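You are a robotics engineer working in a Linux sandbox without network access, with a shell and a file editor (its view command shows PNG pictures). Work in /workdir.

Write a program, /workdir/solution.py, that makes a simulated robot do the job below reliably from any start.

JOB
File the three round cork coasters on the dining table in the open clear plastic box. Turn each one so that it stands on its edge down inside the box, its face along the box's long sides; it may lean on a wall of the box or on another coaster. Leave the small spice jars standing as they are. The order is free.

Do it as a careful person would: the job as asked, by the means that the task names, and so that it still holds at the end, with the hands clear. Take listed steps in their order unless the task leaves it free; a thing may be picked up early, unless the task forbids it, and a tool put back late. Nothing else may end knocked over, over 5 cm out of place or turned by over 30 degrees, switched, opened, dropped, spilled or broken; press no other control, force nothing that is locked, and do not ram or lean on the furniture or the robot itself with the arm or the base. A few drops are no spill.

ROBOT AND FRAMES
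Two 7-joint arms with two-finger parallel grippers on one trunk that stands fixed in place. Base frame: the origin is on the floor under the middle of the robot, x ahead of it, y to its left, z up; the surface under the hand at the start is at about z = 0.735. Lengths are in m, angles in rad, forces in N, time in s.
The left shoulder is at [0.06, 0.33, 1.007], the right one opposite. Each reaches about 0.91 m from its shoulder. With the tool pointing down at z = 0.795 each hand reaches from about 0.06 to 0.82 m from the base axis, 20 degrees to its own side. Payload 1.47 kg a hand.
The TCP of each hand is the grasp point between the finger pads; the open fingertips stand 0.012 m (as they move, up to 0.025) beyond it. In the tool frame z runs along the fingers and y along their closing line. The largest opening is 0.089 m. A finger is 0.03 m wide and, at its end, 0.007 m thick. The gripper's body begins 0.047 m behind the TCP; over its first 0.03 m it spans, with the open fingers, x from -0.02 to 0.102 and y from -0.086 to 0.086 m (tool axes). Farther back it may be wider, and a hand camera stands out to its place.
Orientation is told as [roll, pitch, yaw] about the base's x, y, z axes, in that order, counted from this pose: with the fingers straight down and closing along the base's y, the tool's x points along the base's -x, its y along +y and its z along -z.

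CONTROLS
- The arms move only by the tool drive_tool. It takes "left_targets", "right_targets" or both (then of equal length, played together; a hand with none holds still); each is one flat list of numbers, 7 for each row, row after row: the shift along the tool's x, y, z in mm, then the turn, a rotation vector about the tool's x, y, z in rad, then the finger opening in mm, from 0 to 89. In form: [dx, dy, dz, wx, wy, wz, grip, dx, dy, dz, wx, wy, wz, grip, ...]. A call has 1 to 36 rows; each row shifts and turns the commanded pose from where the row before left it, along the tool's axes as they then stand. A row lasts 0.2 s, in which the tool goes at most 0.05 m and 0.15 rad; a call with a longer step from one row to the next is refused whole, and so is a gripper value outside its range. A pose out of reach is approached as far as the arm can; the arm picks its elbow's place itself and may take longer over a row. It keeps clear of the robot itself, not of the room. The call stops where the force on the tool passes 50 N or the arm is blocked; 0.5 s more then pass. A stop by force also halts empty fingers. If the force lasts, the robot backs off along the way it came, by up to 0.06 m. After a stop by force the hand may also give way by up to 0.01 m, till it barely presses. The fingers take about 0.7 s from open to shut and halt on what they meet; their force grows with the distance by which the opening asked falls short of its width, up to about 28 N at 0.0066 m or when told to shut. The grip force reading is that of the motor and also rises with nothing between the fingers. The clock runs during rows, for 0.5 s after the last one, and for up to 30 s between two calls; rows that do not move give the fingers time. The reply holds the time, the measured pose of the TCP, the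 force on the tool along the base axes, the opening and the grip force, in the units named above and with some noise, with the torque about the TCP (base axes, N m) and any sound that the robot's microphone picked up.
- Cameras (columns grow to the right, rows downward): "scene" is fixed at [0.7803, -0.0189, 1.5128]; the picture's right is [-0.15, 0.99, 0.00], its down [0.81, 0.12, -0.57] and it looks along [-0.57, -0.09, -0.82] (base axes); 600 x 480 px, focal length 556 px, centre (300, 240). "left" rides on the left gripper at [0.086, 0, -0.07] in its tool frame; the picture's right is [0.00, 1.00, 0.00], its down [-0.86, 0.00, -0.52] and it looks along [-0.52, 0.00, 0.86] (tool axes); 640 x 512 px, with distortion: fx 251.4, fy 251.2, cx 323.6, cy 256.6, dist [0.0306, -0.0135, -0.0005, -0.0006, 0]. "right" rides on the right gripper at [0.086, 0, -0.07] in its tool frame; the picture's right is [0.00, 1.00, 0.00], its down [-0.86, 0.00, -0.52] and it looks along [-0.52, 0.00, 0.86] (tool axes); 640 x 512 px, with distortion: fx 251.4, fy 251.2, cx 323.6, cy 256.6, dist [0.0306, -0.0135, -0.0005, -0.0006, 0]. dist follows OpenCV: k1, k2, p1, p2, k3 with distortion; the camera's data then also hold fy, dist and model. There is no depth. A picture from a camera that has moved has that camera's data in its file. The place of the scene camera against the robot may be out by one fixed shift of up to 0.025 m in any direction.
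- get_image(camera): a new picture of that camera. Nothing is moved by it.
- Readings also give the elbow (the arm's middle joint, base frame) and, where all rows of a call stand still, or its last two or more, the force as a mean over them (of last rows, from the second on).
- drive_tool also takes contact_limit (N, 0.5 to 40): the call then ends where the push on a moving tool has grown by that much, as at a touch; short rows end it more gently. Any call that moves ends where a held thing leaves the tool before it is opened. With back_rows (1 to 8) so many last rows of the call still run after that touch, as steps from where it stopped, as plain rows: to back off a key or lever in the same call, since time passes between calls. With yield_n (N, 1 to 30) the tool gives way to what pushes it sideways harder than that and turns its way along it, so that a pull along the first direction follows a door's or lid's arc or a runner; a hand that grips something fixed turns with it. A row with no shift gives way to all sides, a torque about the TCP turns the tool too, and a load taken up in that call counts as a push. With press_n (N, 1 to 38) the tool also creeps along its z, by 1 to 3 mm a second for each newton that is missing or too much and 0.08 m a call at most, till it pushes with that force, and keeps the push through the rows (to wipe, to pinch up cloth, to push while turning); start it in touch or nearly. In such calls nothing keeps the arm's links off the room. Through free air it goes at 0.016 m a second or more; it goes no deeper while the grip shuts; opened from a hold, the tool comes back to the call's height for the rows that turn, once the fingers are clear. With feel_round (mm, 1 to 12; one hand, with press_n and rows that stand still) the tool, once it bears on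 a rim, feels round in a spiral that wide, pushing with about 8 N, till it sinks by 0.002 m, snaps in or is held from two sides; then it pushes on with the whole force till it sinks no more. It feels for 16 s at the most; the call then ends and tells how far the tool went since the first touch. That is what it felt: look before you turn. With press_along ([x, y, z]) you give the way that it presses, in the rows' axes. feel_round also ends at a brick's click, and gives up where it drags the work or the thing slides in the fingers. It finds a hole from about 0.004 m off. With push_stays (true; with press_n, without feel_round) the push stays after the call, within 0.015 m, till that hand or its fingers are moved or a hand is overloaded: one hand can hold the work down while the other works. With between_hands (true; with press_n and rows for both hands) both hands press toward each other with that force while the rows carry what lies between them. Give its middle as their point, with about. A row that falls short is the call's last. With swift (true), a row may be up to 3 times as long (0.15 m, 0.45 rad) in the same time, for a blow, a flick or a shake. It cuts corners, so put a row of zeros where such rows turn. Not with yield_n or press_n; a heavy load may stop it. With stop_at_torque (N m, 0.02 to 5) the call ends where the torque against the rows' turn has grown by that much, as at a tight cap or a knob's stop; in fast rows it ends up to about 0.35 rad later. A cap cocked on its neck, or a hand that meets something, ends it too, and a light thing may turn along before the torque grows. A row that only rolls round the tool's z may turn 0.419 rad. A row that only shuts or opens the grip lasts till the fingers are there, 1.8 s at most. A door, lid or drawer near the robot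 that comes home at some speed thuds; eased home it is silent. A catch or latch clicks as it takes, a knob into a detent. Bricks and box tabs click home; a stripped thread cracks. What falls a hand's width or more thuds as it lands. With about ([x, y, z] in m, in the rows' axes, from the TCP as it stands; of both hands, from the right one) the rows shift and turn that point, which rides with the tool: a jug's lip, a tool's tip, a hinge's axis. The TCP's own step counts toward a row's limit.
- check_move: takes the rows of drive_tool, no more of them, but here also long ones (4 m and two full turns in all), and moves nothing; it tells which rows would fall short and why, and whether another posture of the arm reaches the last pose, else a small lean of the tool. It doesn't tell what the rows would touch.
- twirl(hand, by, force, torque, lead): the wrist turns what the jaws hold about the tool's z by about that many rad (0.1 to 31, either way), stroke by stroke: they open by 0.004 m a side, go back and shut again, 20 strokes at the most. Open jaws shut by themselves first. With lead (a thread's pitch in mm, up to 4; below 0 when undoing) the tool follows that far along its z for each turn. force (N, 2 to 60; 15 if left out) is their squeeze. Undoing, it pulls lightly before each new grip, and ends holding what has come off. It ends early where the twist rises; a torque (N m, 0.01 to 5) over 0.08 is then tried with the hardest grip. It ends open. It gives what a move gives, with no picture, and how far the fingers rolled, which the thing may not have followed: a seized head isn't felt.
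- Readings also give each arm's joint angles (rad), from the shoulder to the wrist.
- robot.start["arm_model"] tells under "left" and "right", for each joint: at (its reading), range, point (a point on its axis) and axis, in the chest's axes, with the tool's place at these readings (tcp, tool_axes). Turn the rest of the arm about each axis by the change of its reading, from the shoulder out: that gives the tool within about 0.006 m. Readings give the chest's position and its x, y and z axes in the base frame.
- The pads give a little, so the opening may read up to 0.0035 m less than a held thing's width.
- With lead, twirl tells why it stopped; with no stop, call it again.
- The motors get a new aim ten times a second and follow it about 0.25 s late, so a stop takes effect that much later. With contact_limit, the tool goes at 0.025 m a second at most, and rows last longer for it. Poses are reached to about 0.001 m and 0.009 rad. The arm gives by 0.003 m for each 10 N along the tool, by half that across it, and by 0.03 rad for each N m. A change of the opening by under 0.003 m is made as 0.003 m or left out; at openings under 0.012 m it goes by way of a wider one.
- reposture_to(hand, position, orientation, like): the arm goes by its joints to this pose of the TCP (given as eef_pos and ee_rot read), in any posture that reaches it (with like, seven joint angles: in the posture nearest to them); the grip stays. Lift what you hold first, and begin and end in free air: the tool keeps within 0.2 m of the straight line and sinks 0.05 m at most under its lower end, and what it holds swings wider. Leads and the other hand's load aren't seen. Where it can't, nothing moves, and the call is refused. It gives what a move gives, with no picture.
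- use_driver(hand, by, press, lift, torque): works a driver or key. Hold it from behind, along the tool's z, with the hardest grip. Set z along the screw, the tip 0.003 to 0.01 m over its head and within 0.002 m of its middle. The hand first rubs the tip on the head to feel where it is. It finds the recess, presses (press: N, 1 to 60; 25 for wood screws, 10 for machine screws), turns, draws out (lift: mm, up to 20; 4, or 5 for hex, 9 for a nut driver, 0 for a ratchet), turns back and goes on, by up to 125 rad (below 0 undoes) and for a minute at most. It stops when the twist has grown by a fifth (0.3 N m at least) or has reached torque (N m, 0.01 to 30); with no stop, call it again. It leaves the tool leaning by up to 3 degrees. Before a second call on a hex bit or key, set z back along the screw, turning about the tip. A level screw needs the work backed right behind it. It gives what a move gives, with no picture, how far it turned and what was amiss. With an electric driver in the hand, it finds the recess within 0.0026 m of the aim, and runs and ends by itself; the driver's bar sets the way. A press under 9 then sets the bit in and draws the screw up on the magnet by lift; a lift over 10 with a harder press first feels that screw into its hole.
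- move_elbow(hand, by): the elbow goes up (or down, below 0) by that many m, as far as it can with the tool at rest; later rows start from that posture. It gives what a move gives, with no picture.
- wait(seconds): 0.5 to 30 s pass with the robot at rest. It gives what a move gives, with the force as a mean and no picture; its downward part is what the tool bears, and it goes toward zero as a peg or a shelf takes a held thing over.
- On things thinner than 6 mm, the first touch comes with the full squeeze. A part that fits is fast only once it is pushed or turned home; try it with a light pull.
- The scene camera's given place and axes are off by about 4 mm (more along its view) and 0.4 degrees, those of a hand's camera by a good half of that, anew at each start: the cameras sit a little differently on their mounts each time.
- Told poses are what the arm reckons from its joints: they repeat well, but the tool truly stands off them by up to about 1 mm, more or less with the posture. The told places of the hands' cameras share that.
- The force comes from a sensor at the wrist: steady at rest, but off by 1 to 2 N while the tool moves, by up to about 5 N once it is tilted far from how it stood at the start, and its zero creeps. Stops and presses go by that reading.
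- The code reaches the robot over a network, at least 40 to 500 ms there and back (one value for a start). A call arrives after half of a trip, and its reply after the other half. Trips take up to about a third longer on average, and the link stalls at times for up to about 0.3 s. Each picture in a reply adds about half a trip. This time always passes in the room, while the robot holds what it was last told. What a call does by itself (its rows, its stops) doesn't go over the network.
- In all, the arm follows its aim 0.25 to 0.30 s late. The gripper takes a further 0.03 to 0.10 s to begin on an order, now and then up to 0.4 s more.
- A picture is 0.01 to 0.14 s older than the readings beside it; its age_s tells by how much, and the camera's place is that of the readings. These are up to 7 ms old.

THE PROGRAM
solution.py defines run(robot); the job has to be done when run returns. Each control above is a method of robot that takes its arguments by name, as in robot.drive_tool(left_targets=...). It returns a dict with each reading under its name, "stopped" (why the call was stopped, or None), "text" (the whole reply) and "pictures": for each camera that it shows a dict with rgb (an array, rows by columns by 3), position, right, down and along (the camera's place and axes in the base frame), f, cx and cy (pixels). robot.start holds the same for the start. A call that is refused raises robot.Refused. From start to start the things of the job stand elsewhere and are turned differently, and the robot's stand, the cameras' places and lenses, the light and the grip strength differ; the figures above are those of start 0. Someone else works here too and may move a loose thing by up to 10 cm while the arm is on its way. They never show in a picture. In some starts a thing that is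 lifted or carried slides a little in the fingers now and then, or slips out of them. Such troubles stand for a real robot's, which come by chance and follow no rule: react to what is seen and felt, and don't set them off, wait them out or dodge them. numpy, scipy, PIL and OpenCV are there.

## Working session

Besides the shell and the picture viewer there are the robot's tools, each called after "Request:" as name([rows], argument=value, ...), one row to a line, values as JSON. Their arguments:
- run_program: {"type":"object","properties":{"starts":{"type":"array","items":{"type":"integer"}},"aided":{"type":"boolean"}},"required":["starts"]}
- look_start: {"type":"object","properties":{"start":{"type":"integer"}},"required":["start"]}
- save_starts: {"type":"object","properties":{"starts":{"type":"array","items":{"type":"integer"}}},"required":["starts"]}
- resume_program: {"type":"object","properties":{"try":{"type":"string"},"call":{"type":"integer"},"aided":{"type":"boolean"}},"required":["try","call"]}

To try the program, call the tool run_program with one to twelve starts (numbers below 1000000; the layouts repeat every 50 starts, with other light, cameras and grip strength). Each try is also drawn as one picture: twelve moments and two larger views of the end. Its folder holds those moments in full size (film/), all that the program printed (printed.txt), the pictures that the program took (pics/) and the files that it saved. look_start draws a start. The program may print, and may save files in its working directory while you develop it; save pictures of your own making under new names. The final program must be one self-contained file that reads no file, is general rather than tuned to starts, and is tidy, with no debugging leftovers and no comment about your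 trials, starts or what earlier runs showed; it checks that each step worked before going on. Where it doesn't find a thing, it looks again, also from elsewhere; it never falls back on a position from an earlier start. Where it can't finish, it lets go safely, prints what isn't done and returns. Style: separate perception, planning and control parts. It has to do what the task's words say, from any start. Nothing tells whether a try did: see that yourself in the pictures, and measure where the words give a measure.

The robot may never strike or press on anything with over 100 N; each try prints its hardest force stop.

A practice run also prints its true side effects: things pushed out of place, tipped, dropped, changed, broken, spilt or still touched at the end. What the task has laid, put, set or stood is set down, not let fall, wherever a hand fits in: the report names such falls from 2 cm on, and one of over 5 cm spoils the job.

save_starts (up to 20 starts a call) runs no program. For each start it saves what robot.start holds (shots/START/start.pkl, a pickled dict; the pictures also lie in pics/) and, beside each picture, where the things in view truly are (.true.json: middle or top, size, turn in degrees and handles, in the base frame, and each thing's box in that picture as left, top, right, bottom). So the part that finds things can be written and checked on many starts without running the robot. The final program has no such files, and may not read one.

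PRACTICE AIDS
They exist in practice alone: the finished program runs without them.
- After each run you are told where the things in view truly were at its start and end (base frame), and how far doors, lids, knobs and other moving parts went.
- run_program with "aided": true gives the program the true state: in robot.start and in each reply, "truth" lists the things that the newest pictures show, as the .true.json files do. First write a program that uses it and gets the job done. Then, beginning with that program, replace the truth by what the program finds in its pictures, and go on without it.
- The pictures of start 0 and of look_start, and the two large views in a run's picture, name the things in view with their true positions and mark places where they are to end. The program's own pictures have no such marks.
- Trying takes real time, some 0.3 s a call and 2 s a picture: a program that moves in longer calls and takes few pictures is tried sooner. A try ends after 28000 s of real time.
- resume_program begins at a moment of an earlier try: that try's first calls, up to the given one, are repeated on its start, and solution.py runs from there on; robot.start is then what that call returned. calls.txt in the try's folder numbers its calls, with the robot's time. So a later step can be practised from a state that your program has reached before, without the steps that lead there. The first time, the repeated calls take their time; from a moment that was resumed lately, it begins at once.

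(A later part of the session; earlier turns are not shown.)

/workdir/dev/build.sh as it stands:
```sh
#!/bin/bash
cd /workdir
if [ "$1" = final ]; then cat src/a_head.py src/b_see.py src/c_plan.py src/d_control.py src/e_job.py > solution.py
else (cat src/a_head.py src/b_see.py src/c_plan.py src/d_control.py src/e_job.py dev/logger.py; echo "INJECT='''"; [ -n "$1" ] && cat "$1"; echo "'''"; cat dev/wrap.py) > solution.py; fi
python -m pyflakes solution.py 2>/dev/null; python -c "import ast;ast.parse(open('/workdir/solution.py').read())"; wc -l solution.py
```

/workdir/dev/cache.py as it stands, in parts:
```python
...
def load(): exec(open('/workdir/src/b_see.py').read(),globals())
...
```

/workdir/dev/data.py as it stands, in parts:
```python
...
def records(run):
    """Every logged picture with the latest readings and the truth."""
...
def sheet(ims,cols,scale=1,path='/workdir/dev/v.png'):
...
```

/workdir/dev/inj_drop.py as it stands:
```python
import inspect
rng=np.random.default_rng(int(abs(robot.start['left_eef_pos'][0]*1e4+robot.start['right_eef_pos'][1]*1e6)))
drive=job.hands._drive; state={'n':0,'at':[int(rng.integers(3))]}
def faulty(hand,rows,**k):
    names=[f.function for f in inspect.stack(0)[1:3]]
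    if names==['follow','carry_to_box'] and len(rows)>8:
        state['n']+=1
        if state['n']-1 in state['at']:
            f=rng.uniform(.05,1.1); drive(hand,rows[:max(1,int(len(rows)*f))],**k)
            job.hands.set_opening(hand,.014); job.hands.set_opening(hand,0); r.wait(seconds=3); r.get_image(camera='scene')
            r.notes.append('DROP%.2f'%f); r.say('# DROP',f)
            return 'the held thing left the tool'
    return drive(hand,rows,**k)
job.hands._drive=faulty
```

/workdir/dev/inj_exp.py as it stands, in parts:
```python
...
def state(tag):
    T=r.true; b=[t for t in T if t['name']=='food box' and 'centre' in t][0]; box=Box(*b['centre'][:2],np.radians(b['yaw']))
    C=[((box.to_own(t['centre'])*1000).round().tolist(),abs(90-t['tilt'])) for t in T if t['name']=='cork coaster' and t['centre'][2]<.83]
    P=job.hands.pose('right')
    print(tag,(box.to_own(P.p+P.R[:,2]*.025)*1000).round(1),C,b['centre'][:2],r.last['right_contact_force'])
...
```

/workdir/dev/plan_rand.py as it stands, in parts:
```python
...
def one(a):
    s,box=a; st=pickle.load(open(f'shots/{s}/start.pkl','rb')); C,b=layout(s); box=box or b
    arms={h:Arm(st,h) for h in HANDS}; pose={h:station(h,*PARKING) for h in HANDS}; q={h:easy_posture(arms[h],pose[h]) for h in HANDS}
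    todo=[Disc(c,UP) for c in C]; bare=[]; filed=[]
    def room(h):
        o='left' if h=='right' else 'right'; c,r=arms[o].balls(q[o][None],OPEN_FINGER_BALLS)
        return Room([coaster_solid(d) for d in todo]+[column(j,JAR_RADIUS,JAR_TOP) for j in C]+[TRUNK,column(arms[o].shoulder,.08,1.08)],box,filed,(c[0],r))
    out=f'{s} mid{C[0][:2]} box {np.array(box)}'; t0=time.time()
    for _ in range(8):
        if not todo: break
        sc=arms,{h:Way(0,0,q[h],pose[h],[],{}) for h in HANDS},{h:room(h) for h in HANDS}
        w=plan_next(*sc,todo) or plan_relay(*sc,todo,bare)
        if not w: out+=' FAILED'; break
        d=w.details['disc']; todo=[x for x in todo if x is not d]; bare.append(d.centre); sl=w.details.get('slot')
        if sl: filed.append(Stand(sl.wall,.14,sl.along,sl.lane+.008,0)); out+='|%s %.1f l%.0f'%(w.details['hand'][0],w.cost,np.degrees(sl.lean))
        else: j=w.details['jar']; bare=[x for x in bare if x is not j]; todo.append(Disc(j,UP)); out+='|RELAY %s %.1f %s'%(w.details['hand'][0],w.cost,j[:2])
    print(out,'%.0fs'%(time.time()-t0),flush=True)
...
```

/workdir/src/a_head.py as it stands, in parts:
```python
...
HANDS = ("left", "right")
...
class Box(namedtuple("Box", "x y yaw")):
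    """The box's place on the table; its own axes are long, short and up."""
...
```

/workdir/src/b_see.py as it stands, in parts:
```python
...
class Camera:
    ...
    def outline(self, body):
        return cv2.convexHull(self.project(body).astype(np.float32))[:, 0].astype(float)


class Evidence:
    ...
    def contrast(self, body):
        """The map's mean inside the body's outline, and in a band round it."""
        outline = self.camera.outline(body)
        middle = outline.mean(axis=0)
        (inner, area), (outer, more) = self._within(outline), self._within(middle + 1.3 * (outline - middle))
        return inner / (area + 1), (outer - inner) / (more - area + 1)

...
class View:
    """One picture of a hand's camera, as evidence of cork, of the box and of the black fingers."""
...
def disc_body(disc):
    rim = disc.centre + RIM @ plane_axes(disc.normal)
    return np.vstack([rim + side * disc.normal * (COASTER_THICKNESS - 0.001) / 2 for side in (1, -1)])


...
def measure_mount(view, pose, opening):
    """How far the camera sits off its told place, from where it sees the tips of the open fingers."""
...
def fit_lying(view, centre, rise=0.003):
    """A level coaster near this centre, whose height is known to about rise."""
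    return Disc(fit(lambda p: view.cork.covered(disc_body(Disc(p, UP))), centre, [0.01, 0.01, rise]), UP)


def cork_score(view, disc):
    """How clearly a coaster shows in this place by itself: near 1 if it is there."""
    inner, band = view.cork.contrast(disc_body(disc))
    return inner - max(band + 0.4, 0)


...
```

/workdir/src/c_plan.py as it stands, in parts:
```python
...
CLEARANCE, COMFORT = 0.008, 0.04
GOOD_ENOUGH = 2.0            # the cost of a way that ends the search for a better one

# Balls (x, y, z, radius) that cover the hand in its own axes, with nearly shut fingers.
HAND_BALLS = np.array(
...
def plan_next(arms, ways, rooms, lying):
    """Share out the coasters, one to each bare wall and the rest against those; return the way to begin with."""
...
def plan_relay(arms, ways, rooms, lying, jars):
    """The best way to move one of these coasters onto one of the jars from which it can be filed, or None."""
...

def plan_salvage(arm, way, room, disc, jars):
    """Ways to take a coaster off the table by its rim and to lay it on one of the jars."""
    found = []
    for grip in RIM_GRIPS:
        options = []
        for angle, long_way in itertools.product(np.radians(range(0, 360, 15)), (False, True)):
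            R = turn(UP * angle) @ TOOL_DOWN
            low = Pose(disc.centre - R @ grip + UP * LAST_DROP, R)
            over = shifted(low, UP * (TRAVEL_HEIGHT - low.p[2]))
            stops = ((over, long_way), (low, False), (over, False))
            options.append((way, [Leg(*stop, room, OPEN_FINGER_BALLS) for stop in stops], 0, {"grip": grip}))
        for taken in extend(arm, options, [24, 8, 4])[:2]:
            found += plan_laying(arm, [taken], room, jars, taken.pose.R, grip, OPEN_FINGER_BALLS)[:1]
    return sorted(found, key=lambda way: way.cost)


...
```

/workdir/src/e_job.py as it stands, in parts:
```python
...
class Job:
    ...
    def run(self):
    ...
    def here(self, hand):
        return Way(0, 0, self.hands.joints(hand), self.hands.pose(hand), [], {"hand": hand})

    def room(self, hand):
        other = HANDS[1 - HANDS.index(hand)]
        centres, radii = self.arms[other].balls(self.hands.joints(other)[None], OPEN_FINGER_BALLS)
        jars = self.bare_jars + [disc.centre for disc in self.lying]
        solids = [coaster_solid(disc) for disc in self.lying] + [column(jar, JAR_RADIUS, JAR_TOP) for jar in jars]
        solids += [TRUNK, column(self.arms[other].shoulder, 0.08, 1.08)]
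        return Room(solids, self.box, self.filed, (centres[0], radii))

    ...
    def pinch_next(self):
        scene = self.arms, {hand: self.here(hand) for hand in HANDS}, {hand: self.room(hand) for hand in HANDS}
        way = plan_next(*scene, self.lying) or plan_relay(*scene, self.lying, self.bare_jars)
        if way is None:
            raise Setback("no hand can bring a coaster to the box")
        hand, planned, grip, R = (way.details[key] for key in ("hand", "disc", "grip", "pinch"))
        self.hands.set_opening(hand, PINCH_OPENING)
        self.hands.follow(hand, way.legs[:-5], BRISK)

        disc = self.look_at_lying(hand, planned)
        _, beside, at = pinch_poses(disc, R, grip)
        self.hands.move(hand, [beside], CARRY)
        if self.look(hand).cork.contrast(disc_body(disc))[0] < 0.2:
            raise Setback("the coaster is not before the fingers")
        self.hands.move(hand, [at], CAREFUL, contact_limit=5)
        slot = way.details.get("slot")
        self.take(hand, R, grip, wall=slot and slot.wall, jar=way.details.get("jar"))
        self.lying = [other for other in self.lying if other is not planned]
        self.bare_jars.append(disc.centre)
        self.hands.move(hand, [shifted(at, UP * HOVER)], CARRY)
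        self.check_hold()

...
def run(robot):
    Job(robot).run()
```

```bash
cd /workdir && python - <<'E'
def edit(p,*pairs):
    s=open(p).read()
    for a,b in pairs:
        assert s.count(a)==1,(p,a,s.count(a)); s=s.replace(a,b)
    open(p,'w').write(s)
edit('src/c_plan.py',
('''ends the search for a better one
''','''ends the search for a better one
AWKWARD = 5.0                # the cost of a way from which on a relay over a bare jar is considered
'''),
('''def plan_salvage(arm''','''def plan_move(arms, ways, rooms, lying, jars):
    """The way for the next coaster: into the box, or onto a bare jar where that is the easier or the only way."""
    direct = plan_next(arms, ways, rooms, lying)
    if direct and direct.cost < AWKWARD:
        return direct
    relay = plan_relay(arms, ways, rooms, [direct.details["disc"]] if direct else lying, jars)
    return min(filter(None, (direct, relay)), key=lambda way: way.cost, default=None)


def plan_salvage(arm'''))
edit('src/e_job.py',
('''        scene = self.arms, {hand: self.here(hand) for hand in HANDS}, {hand: self.room(hand) for hand in HANDS}
        way = plan_next(*scene, self.lying) or plan_relay(*scene, self.lying, self.bare_jars)
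''','''        way = plan_move(self.arms, {hand: self.here(hand) for hand in HANDS},
                        {hand: self.room(hand) for hand in HANDS}, self.lying, self.bare_jars)
'''))
edit('dev/plan_rand.py',("w=plan_next(*sc,todo) or plan_relay(*sc,todo,bare)","w=plan_move(*sc,todo,bare)"))
E
export OMP_NUM_THREADS=1 OPENBLAS_NUM_THREADS=1; python - <<'E'
import sys; sys.path.insert(0,'dev')
import plan_rand as P
P.one((25,P.Box(.75,.11,2.57))); P.one((9,P.Box(.76,.15,3.0)))
E
cat dev/inj_move.py
cat > dev/inj_reach.py <<'E'
G=job.run.__func__.__globals__
real=G['plan_filing']; carry=job.carry_to_box; state={'n':0,'at':int(abs(robot.start['left_eef_pos'][0])*1e4)%3}
def faulty(hand):
    state['n']+=1
    if state['n']-1!=state['at']: return carry(hand)
    G['plan_filing']=lambda *a: []; r.notes.append('NOREACH')
    try: return carry(hand)
    finally: G['plan_filing']=real
job.carry_to_box=faulty
E
dev/build.sh dev/inj_reach.py
```

```text
25 mid[0.37 0.  ] box [0.75 0.11 2.57]|l 1.6 l7|l 2.3 l7|RELAY r 2.3 [0.45 0.18]|l 1.5 l6 23s
9 mid[0.37 0.  ] box [0.76 0.15 3.  ]|l 1.5 l7|l 2.1 l7|RELAY r 2.3 [0.45 0.18]|l 1.5 l6 23s
rng=np.random.default_rng(int(abs(robot.start['left_eef_pos'][0]*1e4+robot.start['right_eef_pos'][1]*1e6)))
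pinch=job.pinch_next; state={'n':0,'box':int(rng.integers(3)),'disc':int(rng.integers(3))}
def shift(): return heading(rng.uniform(0,2*np.pi))*rng.uniform(.012,.10)
def faulty():
    k=3-len(job.lying)
    if k==state['disc']:
        state['disc']=-1; d=shift(); job.lying=[Disc(x.centre+d,x.normal) for x in job.lying]; r.notes.append('DISC%d:%.0f'%(k,1000*np.linalg.norm(d))); r.say('# DISC',d)
    pinch()
    if k==state['box']:
        state['box']=-1; d=shift(); job.box=Box(job.box.x+d[0],job.box.y+d[1],job.box.yaw+rng.uniform(-.3,.3)); r.notes.append('BOX%d:%.0f'%(k,1000*np.linalg.norm(d))); r.say('# BOX',d)
job.pinch_next=faulty
1428 solution.py
```

Request:
run_program(starts=[41,7,13,3], aided=true)

```text
start 41: the program ran to its end; ended at 270 s after 106 calls; force stops 0; side effects: none; picture: runs/044_start41/film.png
truly, at the start (base frame, m): cork coaster middle [0.37, 0.0, 0.834], turned 90.0 degrees; food box top [0.625, 0.235, 0.739], turned 142.0 degrees; cork coaster middle [0.45, 0.18, 0.834], turned 90.0 degrees; cork coaster middle [0.45, -0.2, 0.834], turned 90.0 degrees; spice jar middle [0.45, -0.2, 0.781], turned 90.0 degrees; spice jar middle [0.45, 0.18, 0.781], turned 90.0 degrees; spice jar middle [0.37, 0.0, 0.781], turned 90.0 degrees; round trivet middle [0.772, -0.139, 0.739], turned 90.0 degrees; food box middle [0.625, 0.235, 0.765], turned 142.0 degrees; autumn mug middle [0.588, -0.489, 0.788], turned -130.0 degrees; paper towel stand middle [0.848, -0.415, 0.887], turned 130.0 degrees
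truly, at the end (base frame, m): cork coaster middle [0.596, 0.214, 0.785], turned -178.0 degrees; food box top [0.625, 0.235, 0.739], turned 143.0 degrees; cork coaster middle [0.653, 0.256, 0.785], turned -31.0 degrees; cork coaster middle [0.632, 0.264, 0.785], turned -23.0 degrees; lid middle [0.45, -0.2, 0.823], turned 90.0 degrees; lid middle [0.45, 0.18, 0.823], turned 90.0 degrees; autumn mug middle [0.588, -0.489, 0.788], turned -130.0 degrees; spice jar middle [0.45, -0.2, 0.781], turned 90.0 degrees; spice jar middle [0.45, 0.18, 0.781], turned 90.0 degrees; food box middle [0.625, 0.235, 0.765], turned 143.0 degrees
Setback: this hand cannot bring its coaster over the box.
All coasters stand in the box.
NOREACH lay_held l:l7 l:l7 lay_held l:l5 seen [7, 6, 7] t 269.9

start 7: the program ran to its end; ended at 230 s after 91 calls; force stops 0; side effects: none; picture: runs/044_start7/film.png
truly, at the start (base frame, m): cork coaster middle [0.37, -0.05, 0.834], turned 90.0 degrees; food box top [0.554, -0.268, 0.739], turned 94.0 degrees; cork coaster middle [0.45, 0.13, 0.834], turned 90.0 degrees; cork coaster middle [0.45, -0.25, 0.834], turned 90.0 degrees; spice jar middle [0.45, -0.25, 0.781], turned 90.0 degrees; spice jar middle [0.45, 0.13, 0.781], turned 90.0 degrees; food box middle [0.554, -0.268, 0.765], turned 94.0 degrees; spice jar middle [0.37, -0.05, 0.781], turned 90.0 degrees; autumn mug middle [0.588, -0.539, 0.788], turned -130.0 degrees; plastic box lid middle [0.625, -0.675, 0.988], turned 130.0 degrees
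truly, at the end (base frame, m): cork coaster middle [0.53, -0.29, 0.785], turned 54.0 degrees; food box top [0.554, -0.268, 0.739], turned 94.0 degrees; cork coaster middle [0.588, -0.267, 0.785], turned 51.0 degrees; cork coaster middle [0.52, -0.26, 0.786], turned -77.0 degrees; lid middle [0.45, -0.25, 0.823], turned 90.0 degrees; spice jar middle [0.45, -0.25, 0.781], turned 90.0 degrees; plastic box lid middle [0.625, -0.675, 0.988], turned 130.0 degrees; autumn mug middle [0.588, -0.539, 0.788], turned -130.0 degrees; food box middle [0.554, -0.268, 0.765], turned 94.0 degrees; lid middle [0.45, 0.13, 0.823], turned 90.0 degrees; spice jar middle [0.45, 0.13, 0.781], turned 90.0 degrees; plastic tub middle [0.445, -0.76, 0.805], turned 90.0 degrees; oilcloth clip middle [0.232, -0.63, 0.723], turned 90.0 degrees; lid middle [0.37, -0.05, 0.823], turned 90.0 degrees
Setback: this hand cannot bring its coaster over the box.
All coasters stand in the box.
l:l-7 NOREACH lay_held r:l7 r:l5 seen [8, 8, 8] t 229.4

start 13: the program ran to its end; ended at 232 s after 91 calls; force stops 0; side effects: none; picture: runs/044_start13/film.png
truly, at the start (base frame, m): cork coaster middle [0.42, 0.0, 0.834], turned 90.0 degrees; food box top [0.724, 0.16, 0.739], turned 71.0 degrees; cork coaster middle [0.5, 0.18, 0.834], turned 90.0 degrees; cork coaster middle [0.5, -0.2, 0.834], turned 90.0 degrees; spice jar middle [0.5, -0.2, 0.781], turned 90.0 degrees; spice jar middle [0.42, 0.0, 0.781], turned 90.0 degrees; spice jar middle [0.5, 0.18, 0.781], turned 90.0 degrees; food box middle [0.724, 0.16, 0.765], turned 71.0 degrees; autumn mug middle [0.638, -0.489, 0.788], turned -130.0 degrees; round trivet middle [0.822, -0.139, 0.739], turned 90.0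 degrees
truly, at the end (base frame, m): cork coaster middle [0.695, 0.152, 0.785], turned -123.0 degrees; food box top [0.724, 0.162, 0.739], turned 72.0 degrees; cork coaster middle [0.746, 0.135, 0.785], turned -110.0 degrees; cork coaster middle [0.698, 0.184, 0.785], turned -72.0 degrees; lid middle [0.5, -0.2, 0.823], turned 90.0 degrees; lid middle [0.5, 0.18, 0.823], turned 90.0 degrees; autumn mug middle [0.638, -0.489, 0.788], turned -130.0 degrees; spice jar middle [0.5, -0.2, 0.781], turned 90.0 degrees; spice jar middle [0.5, 0.18, 0.781], turned 90.0 degrees
Setback: this hand cannot bring its coaster over the box.
All coasters stand in the box.
r:l7 NOREACH lay_held l:l-7 l:l5 seen [8, 7, 7] t 231.7

start 3: the program ran to its end; ended at 218 s after 90 calls; force stops 0; side effects: none; picture: runs/044_start3/film.png
truly, at the start (base frame, m): cork coaster middle [0.37, 0.05, 0.834], turned 90.0 degrees; food box top [0.553, 0.208, 0.739], turned -90.0 degrees; cork coaster middle [0.45, 0.23, 0.834], turned 90.0 degrees; cork coaster middle [0.45, -0.15, 0.834], turned 90.0 degrees; spice jar middle [0.45, -0.15, 0.781], turned 90.0 degrees; spice jar middle [0.37, 0.05, 0.781], turned 90.0 degrees; spice jar middle [0.45, 0.23, 0.781], turned 90.0 degrees; autumn mug middle [0.588, -0.439, 0.788], turned -130.0 degrees; food box middle [0.553, 0.208, 0.765], turned -90.0 degrees; round trivet middle [0.772, -0.089, 0.739], turned 90.0 degrees
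truly, at the end (base frame, m): cork coaster middle [0.527, 0.19, 0.785], turned 34.0 degrees; food box top [0.553, 0.208, 0.739], turned -89.0 degrees; cork coaster middle [0.52, 0.219, 0.786], turned -96.0 degrees; cork coaster middle [0.587, 0.199, 0.786], turned -171.0 degrees; lid middle [0.45, 0.23, 0.823], turned 90.0 degrees; autumn mug middle [0.588, -0.439, 0.788], turned -130.0 degrees; spice jar middle [0.45, 0.23, 0.781], turned 90.0 degrees; lid middle [0.45, -0.15, 0.823], turned 90.0 degrees; food box middle [0.553, 0.208, 0.765], turned -89.0 degrees; spice jar middle [0.45, -0.15, 0.781], turned 90.0 degrees; lid middle [0.37, 0.05, 0.823], turned 90.0 degrees; copper roasting pan middle [0.71, -0.675, 0.859], turned 130.0 degrees
Setback: this hand cannot bring its coaster over the box.
All coasters stand in the box.
r:l7 NOREACH lay_held l:l7 r:l6 seen [8, 8, 6] t 217.5
```

```bash
cd /workdir && cat dev/inj_move.py > dev/inj_both.py && dev/build.sh dev/inj_move.py
```

```text
1430 solution.py
```

Request:
run_program(starts=[26,45,23,44], aided=true)

```text
start 26: the program ran to its end; ended at 327 s after 150 calls; force stops 0; side effects: none; picture: runs/045_start26/film.png
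truly, at the start (base frame, m): cork coaster middle [0.37, 0.0, 0.834], turned 90.0 degrees; food box top [0.461, -0.019, 0.739], turned -86.0 degrees; cork coaster middle [0.45, 0.18, 0.834], turned 90.0 degrees; cork coaster middle [0.45, -0.2, 0.834], turned 90.0 degrees; spice jar middle [0.45, 0.18, 0.781], turned 90.0 degrees; spice jar middle [0.45, -0.2, 0.781], turned 90.0 degrees; spice jar middle [0.37, 0.0, 0.781], turned 90.0 degrees; food box middle [0.461, -0.019, 0.765], turned -86.0 degrees; autumn mug middle [0.588, -0.489, 0.788], turned -130.0 degrees; round trivet middle [0.772, -0.139, 0.739], turned 90.0 degrees
truly, at the end (base frame, m): cork coaster middle [0.437, -0.039, 0.786], turned 55.0 degrees; food box top [0.462, -0.021, 0.739], turned -86.0 degrees; cork coaster middle [0.429, -0.012, 0.785], turned -99.0 degrees; cork coaster middle [0.496, -0.03, 0.786], turned -120.0 degrees; lid middle [0.45, -0.2, 0.823], turned 90.0 degrees; lid middle [0.45, 0.18, 0.823], turned 90.0 degrees; autumn mug middle [0.588, -0.489, 0.788], turned -130.0 degrees; spice jar middle [0.45, -0.2, 0.781], turned 90.0 degrees; spice jar middle [0.45, 0.18, 0.781], turned 90.0 degrees; plastic tub middle [0.445, -0.71, 0.805], turned 90.0 degrees
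Setback: the coaster is not where it was.
Setback: the box is not where it was.
Setback: the coaster is not where it was.
Setback: the coaster is not where it was.
Setback: the coaster is not where it was.
Setback: the coaster is not where it was.
All coasters stand in the box.
DISC0:16 BOX0:43 l:l-14 r:l7 r:l5 seen [4, 7, 7] t 326.5

start 45: the program ran to its end; ended at 244 s after 95 calls; force stops 0; side effects: none; picture: runs/045_start45/film.png
truly, at the start (base frame, m): cork coaster middle [0.37, 0.0, 0.834], turned 90.0 degrees; food box top [0.614, 0.2, 0.739], turned 67.0 degrees; cork coaster middle [0.45, 0.18, 0.834], turned 90.0 degrees; cork coaster middle [0.45, -0.2, 0.834], turned 90.0 degrees; spice jar middle [0.45, 0.18, 0.781], turned 90.0 degrees; spice jar middle [0.45, -0.2, 0.781], turned 90.0 degrees; spice jar middle [0.37, 0.0, 0.781], turned 90.0 degrees; food box middle [0.614, 0.2, 0.765], turned 67.0 degrees
truly, at the end (base frame, m): cork coaster middle [0.583, 0.191, 0.785], turned -145.0 degrees; food box top [0.615, 0.2, 0.739], turned 68.0 degrees; cork coaster middle [0.586, 0.22, 0.785], turned -125.0 degrees; cork coaster middle [0.643, 0.181, 0.785], turned -157.0 degrees; lid middle [0.45, -0.2, 0.823], turned 90.0 degrees; autumn mug middle [0.588, -0.489, 0.788], turned -130.0 degrees; lid middle [0.45, 0.18, 0.823], turned 90.0 degrees; spice jar middle [0.45, -0.2, 0.781], turned 90.0 degrees; spice jar middle [0.45, 0.18, 0.781], turned 90.0 degrees; food box middle [0.615, 0.2, 0.765], turned 68.0 degrees
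Setback: the coaster is not where it was.
Setback: the box is not where it was.
All coasters stand in the box.
r:l7 l:l7 DISC2:98 BOX2:84 l:l5 seen [6, 8, 8] t 243.3

start 23: the program ran to its end; ended at 251 s after 94 calls; force stops 0; side effects: none; picture: runs/045_start23/film.png
truly, at the start (base frame, m): cork coaster middle [0.37, 0.0, 0.834], turned 90.0 degrees; food box top [0.566, -0.188, 0.739], turned 86.0 degrees; cork coaster middle [0.45, 0.18, 0.834], turned 90.0 degrees; cork coaster middle [0.45, -0.2, 0.834], turned 90.0 degrees; spice jar middle [0.45, -0.2, 0.781], turned 90.0 degrees; food box middle [0.566, -0.188, 0.765], turned 86.0 degrees; spice jar middle [0.37, 0.0, 0.781], turned 90.0 degrees; spice jar middle [0.45, 0.18, 0.781], turned 90.0 degrees; autumn mug middle [0.588, -0.489, 0.788], turned -130.0 degrees; round trivet middle [0.772, -0.139, 0.739], turned 90.0 degrees
truly, at the end (base frame, m): cork coaster middle [0.594, -0.173, 0.785], turned -132.0 degrees; food box top [0.566, -0.187, 0.739], turned 87.0 degrees; cork coaster middle [0.533, -0.181, 0.785], turned -139.0 degrees; cork coaster middle [0.599, -0.199, 0.786], turned -106.0 degrees; lid middle [0.45, -0.2, 0.823], turned 90.0 degrees; autumn mug middle [0.588, -0.489, 0.788], turned -130.0 degrees; lid middle [0.45, 0.18, 0.823], turned 90.0 degrees; spice jar middle [0.45, -0.2, 0.781], turned 90.0 degrees; spice jar middle [0.45, 0.18, 0.781], turned 90.0 degrees; plastic tub middle [0.445, -0.71, 0.805], turned 90.0 degrees; food box middle [0.566, -0.187, 0.765], turned 87.0 degrees; oilcloth clip middle [0.232, -0.58, 0.723], turned 90.0 degrees
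Setback: the coaster is not where it was.
Setback: the box is not where it was.
All coasters stand in the box.
l:l7 DISC1:74 BOX1:36 r:l7 r:l5 seen [7, 7, 9] t 249.8

start 44: the program ran to its end; ended at 252 s after 93 calls; force stops 0; side effects: none; picture: runs/045_start44/film.png
truly, at the start (base frame, m): cork coaster middle [0.37, 0.0, 0.834], turned 90.0 degrees; food box top [0.733, 0.067, 0.739], turned -162.0 degrees; cork coaster middle [0.45, 0.18, 0.834], turned 90.0 degrees; cork coaster middle [0.45, -0.2, 0.834], turned 90.0 degrees; spice jar middle [0.45, -0.2, 0.781], turned 90.0 degrees; spice jar middle [0.45, 0.18, 0.781], turned 90.0 degrees; spice jar middle [0.37, 0.0, 0.781], turned 90.0 degrees; autumn mug middle [0.588, -0.489, 0.788], turned -130.0 degrees; round trivet middle [0.772, -0.139, 0.739], turned 90.0 degrees; food box middle [0.733, 0.067, 0.765], turned -162.0 degrees
truly, at the end (base frame, m): cork coaster middle [0.738, 0.101, 0.785], turned 4.0 degrees; food box top [0.733, 0.067, 0.739], turned -161.0 degrees; cork coaster middle [0.714, 0.086, 0.785], turned -173.0 degrees; cork coaster middle [0.737, 0.033, 0.785], turned 27.0 degrees; lid middle [0.45, -0.2, 0.823], turned 90.0 degrees; lid middle [0.45, 0.18, 0.823], turned 90.0 degrees; autumn mug middle [0.588, -0.489, 0.788], turned -130.0 degrees; spice jar middle [0.45, -0.2, 0.781], turned 90.0 degrees; spice jar middle [0.45, 0.18, 0.781], turned 90.0 degrees; plastic tub middle [0.445, -0.71, 0.805], turned 90.0 degrees; oilcloth clip middle [0.232, -0.58, 0.723], turned 90.0 degrees
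Setback: the coaster is not where it was.
Setback: the box is not where it was.
All coasters stand in the box.
DISC0:29 r:l7 BOX1:93 r:l0 l:l5 seen [5, 5, 7] t 251.1
```

```bash
cd /workdir && dev/build.sh dev/inj_drop.py
```

```text
1433 solution.py
```

Request:
run_program(starts=[35,26], aided=true)

```text
start 35: the program ran to its end; ended at 282 s after 109 calls; force stops 0; side effects: none; picture: runs/046_start35/film.png
truly, at the start (base frame, m): cork coaster middle [0.37, -0.05, 0.834], turned 90.0 degrees; food box top [0.669, 0.034, 0.739], turned -86.0 degrees; cork coaster middle [0.45, 0.13, 0.834], turned 90.0 degrees; cork coaster middle [0.45, -0.25, 0.834], turned 90.0 degrees; spice jar middle [0.45, 0.13, 0.781], turned 90.0 degrees; spice jar middle [0.45, -0.25, 0.781], turned 90.0 degrees; spice jar middle [0.37, -0.05, 0.781], turned 90.0 degrees; food box middle [0.669, 0.034, 0.765], turned -86.0 degrees
truly, at the end (base frame, m): cork coaster middle [0.641, 0.037, 0.785], turned 53.0 degrees; food box top [0.675, 0.035, 0.739], turned -86.0 degrees; cork coaster middle [0.709, 0.028, 0.785], turned -42.0 degrees; cork coaster middle [0.701, 0.053, 0.786], turned -88.0 degrees; lid middle [0.45, -0.25, 0.823], turned 90.0 degrees; spice jar middle [0.45, -0.25, 0.781], turned 90.0 degrees; autumn mug middle [0.588, -0.539, 0.788], turned -130.0 degrees; lid middle [0.45, 0.13, 0.823], turned 90.0 degrees; spice jar middle [0.45, 0.13, 0.781], turned 90.0 degrees; plastic tub middle [0.445, -0.76, 0.805], turned 90.0 degrees; oilcloth clip middle [0.232, -0.63, 0.723], turned 90.0 degrees; lid middle [0.37, -0.05, 0.823], turned 90.0 degrees
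Setback: the right hand was stopped: the held thing left the tool.
All coasters stand in the box.
l:l0 DROP1.00 r:l7 salvage lay_held l:l5 seen [8, 7, 9] t 281.2

start 26: the program ran to its end; ended at 177 s after 75 calls; force stops 0; side effects: none; picture: runs/046_start26/film.png
truly, at the start (base frame, m): cork coaster middle [0.37, 0.0, 0.834], turned 90.0 degrees; food box top [0.461, -0.019, 0.739], turned -86.0 degrees; cork coaster middle [0.45, 0.18, 0.834], turned 90.0 degrees; cork coaster middle [0.45, -0.2, 0.834], turned 90.0 degrees; spice jar middle [0.45, 0.18, 0.781], turned 90.0 degrees; spice jar middle [0.45, -0.2, 0.781], turned 90.0 degrees; spice jar middle [0.37, 0.0, 0.781], turned 90.0 degrees; food box middle [0.461, -0.019, 0.765], turned -86.0 degrees; autumn mug middle [0.588, -0.489, 0.788], turned -130.0 degrees; round trivet middle [0.772, -0.139, 0.739], turned 90.0 degrees
truly, at the end (base frame, m): cork coaster middle [0.428, -0.01, 0.785], turned -121.0 degrees; food box top [0.461, -0.019, 0.739], turned -86.0 degrees; cork coaster middle [0.488, -0.004, 0.782], turned -47.0 degrees; cork coaster middle [0.484, -0.035, 0.782], turned 134.0 degrees; lid middle [0.45, -0.2, 0.823], turned 90.0 degrees; lid middle [0.45, 0.18, 0.823], turned 90.0 degrees; autumn mug middle [0.588, -0.489, 0.788], turned -130.0 degrees; spice jar middle [0.45, -0.2, 0.781], turned 90.0 degrees; spice jar middle [0.45, 0.18, 0.781], turned 90.0 degrees; plastic tub middle [0.445, -0.71, 0.805], turned 90.0 degrees; oilcloth clip middle [0.232, -0.58, 0.723], turned 90.0 degrees
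Setback: the left hand was stopped: the held thing left the tool.
All coasters stand in the box.
DROP1.05 l:l0 r:l21 seen [24, 5, 24] t 177.1
```

```bash
cd /workdir && grep -n -E '# (survey|DISC|BOX|slot)|look_at_lying' -A1 runs/045_start26/trace.txt | grep -E '#|look_at_lying|true' | cut -c1-240; cat > dev/t28.py <<'E'
exec(open('/workdir/dev/data.py').read()); exec(open('/workdir/src/b_see.py').read())
D=records('/workdir/runs/045_start26')
M={d['cam']:measure_mount(View(d['pic'],np.zeros(3)),d['pose'],d['width']) for d in D if d['i']==0 and d['cam']!='scene'}
ims=[]
for d in D:
    if 'look_at_lying' in d['tag']:
        v=View(d['pic'],M[d['cam']]); c=min((np.array(t['centre']) for t in d['coasters'] if t['centre'][2]>.83),key=lambda c:np.linalg.norm(c-d['pose'].p-d['pose'].R[:,2]*.095))
        e=fit_lying(v,c); print(d['i'],d['cam'],c,(e.centre-c)*1000,cork_score(v,e),v.cork.contrast(disc_body(e)))
        im=d['pic']['rgb'].copy(); cv2.polylines(im,[v.camera.outline(disc_body(e)).round().astype(np.int32)],True,(0,255,0)); ims.append(im)
sheet(ims,4,.55)
E
python dev/t28.py
```

```text
9:# survey  [[0.449, 0.181, 0.834], [0.449, -0.201, 0.834], [0.369, -0.001, 0.834]]
10:# DISC [ 0.01530856 -0.00522209  0.        ]
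13:9 get_image faulty/pinch_next/look_at_lying/look/picture right
14-      true [('cork', [0.37, 0.0, 0.834], 90.0, 0), ('cork', [0.45, -0.2, 0.834], 90.0, 0), ('cork', [0.45, 0.18, 0.834], 90.0, 0), ('food', [0.461, -0.019, 0.765], -86.0, 0)]
25:# survey  [[0.449, -0.201, 0.834], [0.449, 0.181, 0.834], [0.368, -0.001, 0.834]]
28:20 get_image faulty/pinch_next/look_at_lying/look/picture left
29-      true [('cork', [0.37, 0.0, 0.834], 90.0, 0), ('cork', [0.45, -0.2, 0.834], 90.0, 0), ('cork', [0.45, 0.18, 0.834], 90.0, 0), ('food', [0.461, -0.019, 0.765], -86.0, 0)]
36:# BOX [0.01508775 0.03979031 0.        ]
50:# survey  [[0.449, -0.201, 0.834], [0.368, -0.001, 0.834]]
64:# slot (1, 0.011, np.float64(0.028001280028534435)) [-14.   0.]
73:51 get_image faulty/pinch_next/look_at_lying/look/picture right
74-      true [('cork', [0.353, 0.004, 0.834], 83.0, 0), ('cork', [0.428, -0.01, 0.785], -97.0, 95), ('cork', [0.45, -0.2, 0.834], 90.0, 0), ('food', [0.461, -0.019, 0.765], -86.0, 0)]
93:# slot (-1, -0.011, np.float64(0.028001280028534435)) [  7. -12.]
102:71 get_image faulty/pinch_next/look_at_lying/look/picture right
103-      true [('cork', [0.353, 0.004, 0.834], 83.0, 0), ('cork', [0.429, -0.012, 0.785], -99.0, 96), ('cork', [0.496, -0.029, 0.786], -119.0, 81), ('food', [0.462, -0.02, 0.765], -86.0, 0)]
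120:# survey  [[0.352, 0.003, 0.834]]
123:86 get_image faulty/pinch_next/look_at_lying/look/picture left
124-      true [('cork', [0.353, 0.004, 0.834], 83.0, 0), ('cork', [0.429, -0.012, 0.785], -99.0, 96), ('cork', [0.496, -0.029, 0.786], -119.0, 81), ('food', [0.462, -0.02, 0.765], -86.0, 0)]
141:# survey  [[0.352, 0.003, 0.834]]
144:101 get_image faulty/pinch_next/look_at_lying/look/picture left
145-      true [('cork', [0.353, 0.004, 0.834], 83.0, 0), ('cork', [0.429, -0.012, 0.785], -99.0, 96), ('cork', [0.496, -0.029, 0.786], -119.0, 81), ('food', [0.462, -0.02, 0.765], -86.0, 0)]
162:# survey  [[0.352, 0.003, 0.834]]
165:116 get_image faulty/pinch_next/look_at_lying/look/picture left
166-      true [('cork', [0.353, 0.004, 0.834], 83.0, 0), ('cork', [0.429, -0.012, 0.785], -99.0, 96), ('cork', [0.496, -0.029, 0.786], -119.0, 81), ('food', [0.462, -0.02, 0.765], -86.0, 0)]
183:# survey  [[0.352, 0.003, 0.834]]
186:131 get_image faulty/pinch_next/look_at_lying/look/picture right
187-      true [('cork', [0.353, 0.004, 0.834], 83.0, 0), ('cork', [0.429, -0.012, 0.785], -99.0, 96), ('cork', [0.496, -0.029, 0.786], -119.0, 81), ('food', [0.462, -0.02, 0.765], -86.0, 0)]
206:# slot (1, np.float64(-0.016), np.float64(0.02156992747068761)) [5. 0.]
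9 right [ 0.45  -0.2    0.834] [0.263 0.94  0.537] 0.9829982744742152 (np.float64(0.9829982744742152), np.float64(-0.7675251754601007))
20 left [0.45  0.18  0.834] [ 0.691 -0.296  1.296] 0.9670879455360248 (np.float64(0.9670879455360248), np.float64(-0.9630156522887313))
51 right [ 0.45  -0.2    0.834] [0.172 1.348 0.371] 0.9848732973522089 (np.float64(0.9848732973522089), np.float64(-0.772336385456089))
71 right [0.353 0.004 0.834] [-0.543 -0.867  1.738] 0.9728283196746885 (np.float64(0.9728283196746885), np.float64(-0.6976908264837519))
86 left [0.353 0.004 0.834] [-7.968 20.771 17.508] 0.8149184409542081 (np.float64(0.8154462749219379), np.float64(-0.39947216603227015))
101 left [0.353 0.004 0.834] [-10.192  25.218  21.656] 0.7714934246323404 (np.float64(0.7714934246323404), np.float64(-0.40047337658491233))
116 left [0.353 0.004 0.834] [-19.474  50.372  40.849] 0.6259974658099442 (np.float64(0.6259974658099442), np.float64(-0.6922632717051277))
131 right [0.353 0.004 0.834] [-0.723 -1.326  2.102] 0.9694624815427721 (np.float64(0.9694624815427721), np.float64(-0.6668201398748865))
```

View /workdir/dev/v.png

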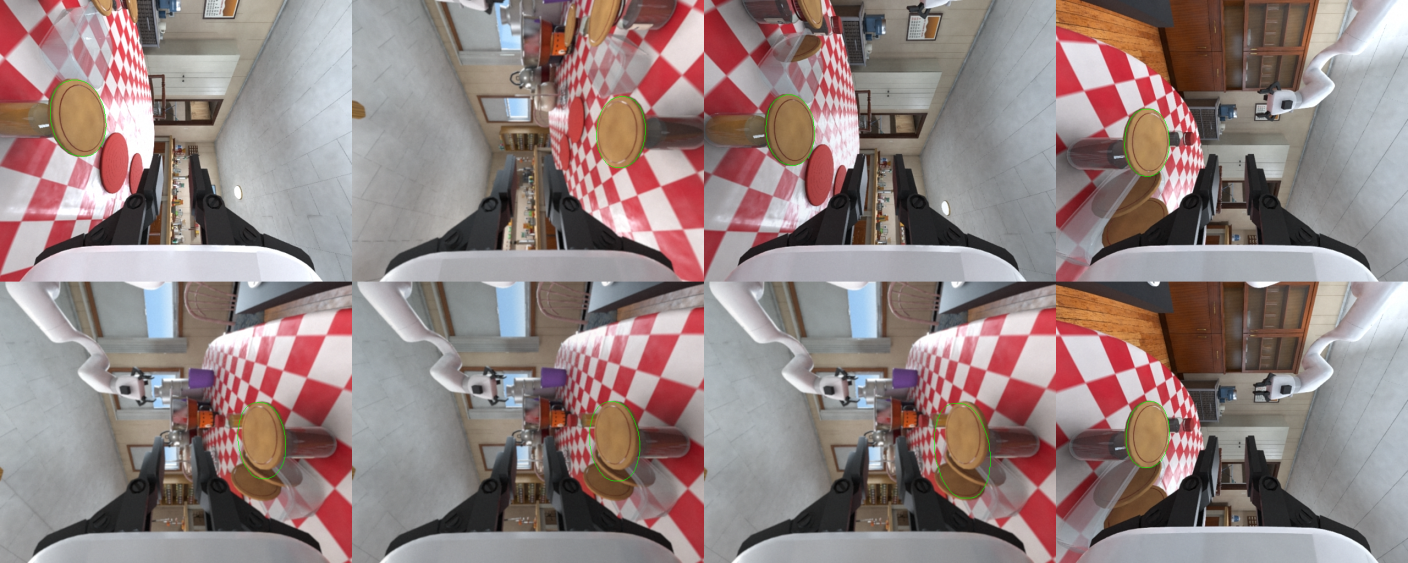

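```bash
cd /workdir && python - <<'E'
import pickle,numpy as np
log=pickle.load(open('/workdir/runs/045_start26/log.pkl','rb')); prev=None
for i,(n,k,r,tag) in enumerate(log[:52]):
    j=[(t['name'],t['centre'],t.get('tilt')) for t in r.get('truth') or [] if t['name'] in('spice jar','cork coaster') and 'centre' in t and abs(t['centre'][1])<0.03 and t['centre'][0]<.39]
    if i>34 or j!=prev: print(i,n,tag[-40:],r.get('clock'),r.get('left_eef_pos'),r.get('left_ee_rot'),j if j!=prev else ''); prev=j
E
python - <<'E'
import pickle,glob,numpy as np,os
# any unintended shift of a coaster that still lies on its jar, over all aided normal runs
for p in sorted(glob.glob('/workdir/runs/0[2-4]*/log.pkl')):
    log=pickle.load(open(p,'rb')); first=[np.array(t['centre']) for t in log[0][2].get('truth') or [] if t['name']=='cork coaster' and 'centre' in t]
    if len(first)<3: continue
    for i,(n,k,r,tag) in enumerate(log):
        if 'lay_held' in tag: break
        hit=[(t['centre']) for t in r.get('truth') or [] if t['name']=='cork coaster' and 'centre' in t and abs(t['centre'][2]-.834)<.002 and t['tilt']<3 and .004<min(np.linalg.norm(f-t['centre']) for f in first)<.04]
        if hit and 'take' not in tag and 'pinch_next/move' not in tag: print(os.path.dirname(p)[-12:],i,tag[-40:],hit); break
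E
```

```text
0 start start 0.0 [0.4409, 0.1408, 1.0166] [0.0, 0.0, 0.0] [('cork coaster', [0.37, 0.0, 0.834], 0), ('spice jar', [0.37, 0.0, 0.781], 0)]
6 reposture_to g/survey/park/go_to/reposture 16.3 [0.4201, 0.4199, 1.06] [-0.002, -0.3, -1.567] [('cork coaster', [0.37, 0.0, 0.834], 0)]
8 drive_tool run/faulty/pinch_next/follow 31.9 [0.4201, 0.4201, 1.06] [-0.002, -0.3, -1.567] [('cork coaster', [0.37, 0.0, 0.834], 0), ('spice jar', [0.37, 0.0, 0.781], 0)]
11 reposture_to run/withdraw/park/go_to/reposture 35.0 [0.42, 0.4202, 1.06] [-0.002, -0.3, -1.567] [('cork coaster', [0.37, 0.0, 0.834], 0)]
12 reposture_to run/g/survey/go_to/reposture 37.6 [0.4996, 0.1512, 1.07] [0.005, -0.079, -1.571] [('cork coaster', [0.37, 0.0, 0.834], 0), ('spice jar', [0.37, 0.0, 0.781], 0)]
14 reposture_to g/survey/park/go_to/reposture 40.5 [0.4194, 0.4202, 1.0602] [0.0, -0.302, -1.572] [('cork coaster', [0.37, 0.0, 0.834], 0)]
15 reposture_to run/g/survey/go_to/reposture 43.1 [0.4204, 0.4202, 1.0598] [0.0, -0.302, -1.571] [('cork coaster', [0.37, 0.0, 0.834], 0), ('spice jar', [0.37, 0.0, 0.781], 0)]
17 reposture_to g/survey/park/go_to/reposture 45.8 [0.4201, 0.4202, 1.0599] [0.0, -0.302, -1.571] [('cork coaster', [0.37, 0.0, 0.834], 0)]
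19 drive_tool run/faulty/pinch_next/follow 60.2 [0.4088, 0.266, 0.9498] [-1.569, 0.004, 0.434] [('cork coaster', [0.37, 0.0, 0.834], 0), ('spice jar', [0.37, 0.0, 0.781], 0)]
28 reposture_to run/withdraw/park/go_to/reposture 75.7 [0.419, 0.4204, 1.0596] [0.0, -0.3, -1.567] [('cork coaster', [0.37, 0.0, 0.834], 0)]
30 reposture_to run/g/survey/go_to/reposture 79.1 [0.5001, 0.1509, 1.07] [0.0, -0.077, -1.571] [('cork coaster', [0.37, 0.0, 0.834], 0), ('spice jar', [0.37, 0.0, 0.781], 0)]
32 reposture_to g/survey/park/go_to/reposture 81.9 [0.4203, 0.4196, 1.06] [-0.001, -0.298, -1.573] [('cork coaster', [0.37, 0.0, 0.834], 0)]
33 reposture_to run/g/survey/go_to/reposture 83.8 [0.4201, 0.4199, 1.0601] [-0.001, -0.298, -1.571] [('cork coaster', [0.37, 0.0, 0.834], 0), ('spice jar', [0.37, 0.0, 0.781], 0)]
35 reposture_to g/survey/park/go_to/reposture 85.8 [0.4201, 0.4196, 1.0598] [-0.001, -0.298, -1.573] [('cork coaster', [0.37, 0.0, 0.834], 0)]
36 drive_tool run/file_held/carry_to_box/follow 90.9 [0.4855, -0.0063, 0.9553] [-0.243, -0.004, -1.51] [('cork coaster', [0.37, 0.0, 0.834], 0), ('spice jar', [0.37, 0.0, 0.781], 0)]
37 get_image /look_past_held/look_at_box/look/picture None None None 
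38 drive_tool run/file_held/move/follow 93.3 [0.4711, -0.0128, 0.8997] [-0.242, -0.004, -1.501] 
39 get_image /look_past_held/look_at_box/look/picture None None None 
40 drive_tool run/file_held/move/follow 96.0 [0.4605, -0.0136, 0.8516] [-0.248, 0.009, -1.51] 
41 drive_tool run/run/file_held/feel_for 98.0 [0.4584, -0.0135, 0.8432] [-0.248, 0.005, -1.506] 
42 drive_tool file_held/g/let_go/set_opening 99.3 [0.4585, -0.0134, 0.8432] [-0.248, 0.005, -1.504] 
43 drive_tool g/let_go/move/follow 102.5 [0.425, -0.0156, 0.8429] [-0.248, 0.005, -1.506] [('cork coaster', [0.353, 0.004, 0.834], 0), ('spice jar', [0.37, 0.0, 0.781], 0)]
44 drive_tool g/let_go/move/follow 104.3 [0.4247, -0.0156, 0.8844] [-0.248, 0.004, -1.504] 
45 drive_tool run/file_held/move/follow 105.9 [0.5005, -0.0106, 0.9518] [-0.239, -0.001, -1.505] 
46 drive_tool file_held/g/check_box/set_opening 107.5 [0.5003, -0.011, 0.9515] [-0.239, 0.0, -1.505] 
47 get_image g/check_box/look_at_box/look/picture None None None 
48 reposture_to run/file_held/park/go_to/reposture 110.2 [0.42, 0.4203, 1.0598] [0.002, -0.302, -1.572] [('cork coaster', [0.353, 0.004, 0.834], 0)]
49 drive_tool run/faulty/pinch_next/set_opening 114.2 [0.4202, 0.4201, 1.0599] [0.0, -0.3, -1.573] 
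50 drive_tool run/faulty/pinch_next/follow 119.7 [0.4202, 0.4201, 1.0599] [0.0, -0.3, -1.573] [('cork coaster', [0.353, 0.004, 0.834], 0), ('spice jar', [0.37, 0.0, 0.781], 0)]
51 get_image ty/pinch_next/look_at_lying/look/picture None None None 
/045_start26 43 g/let_go/move/follow [[0.353, 0.004, 0.834]]
```

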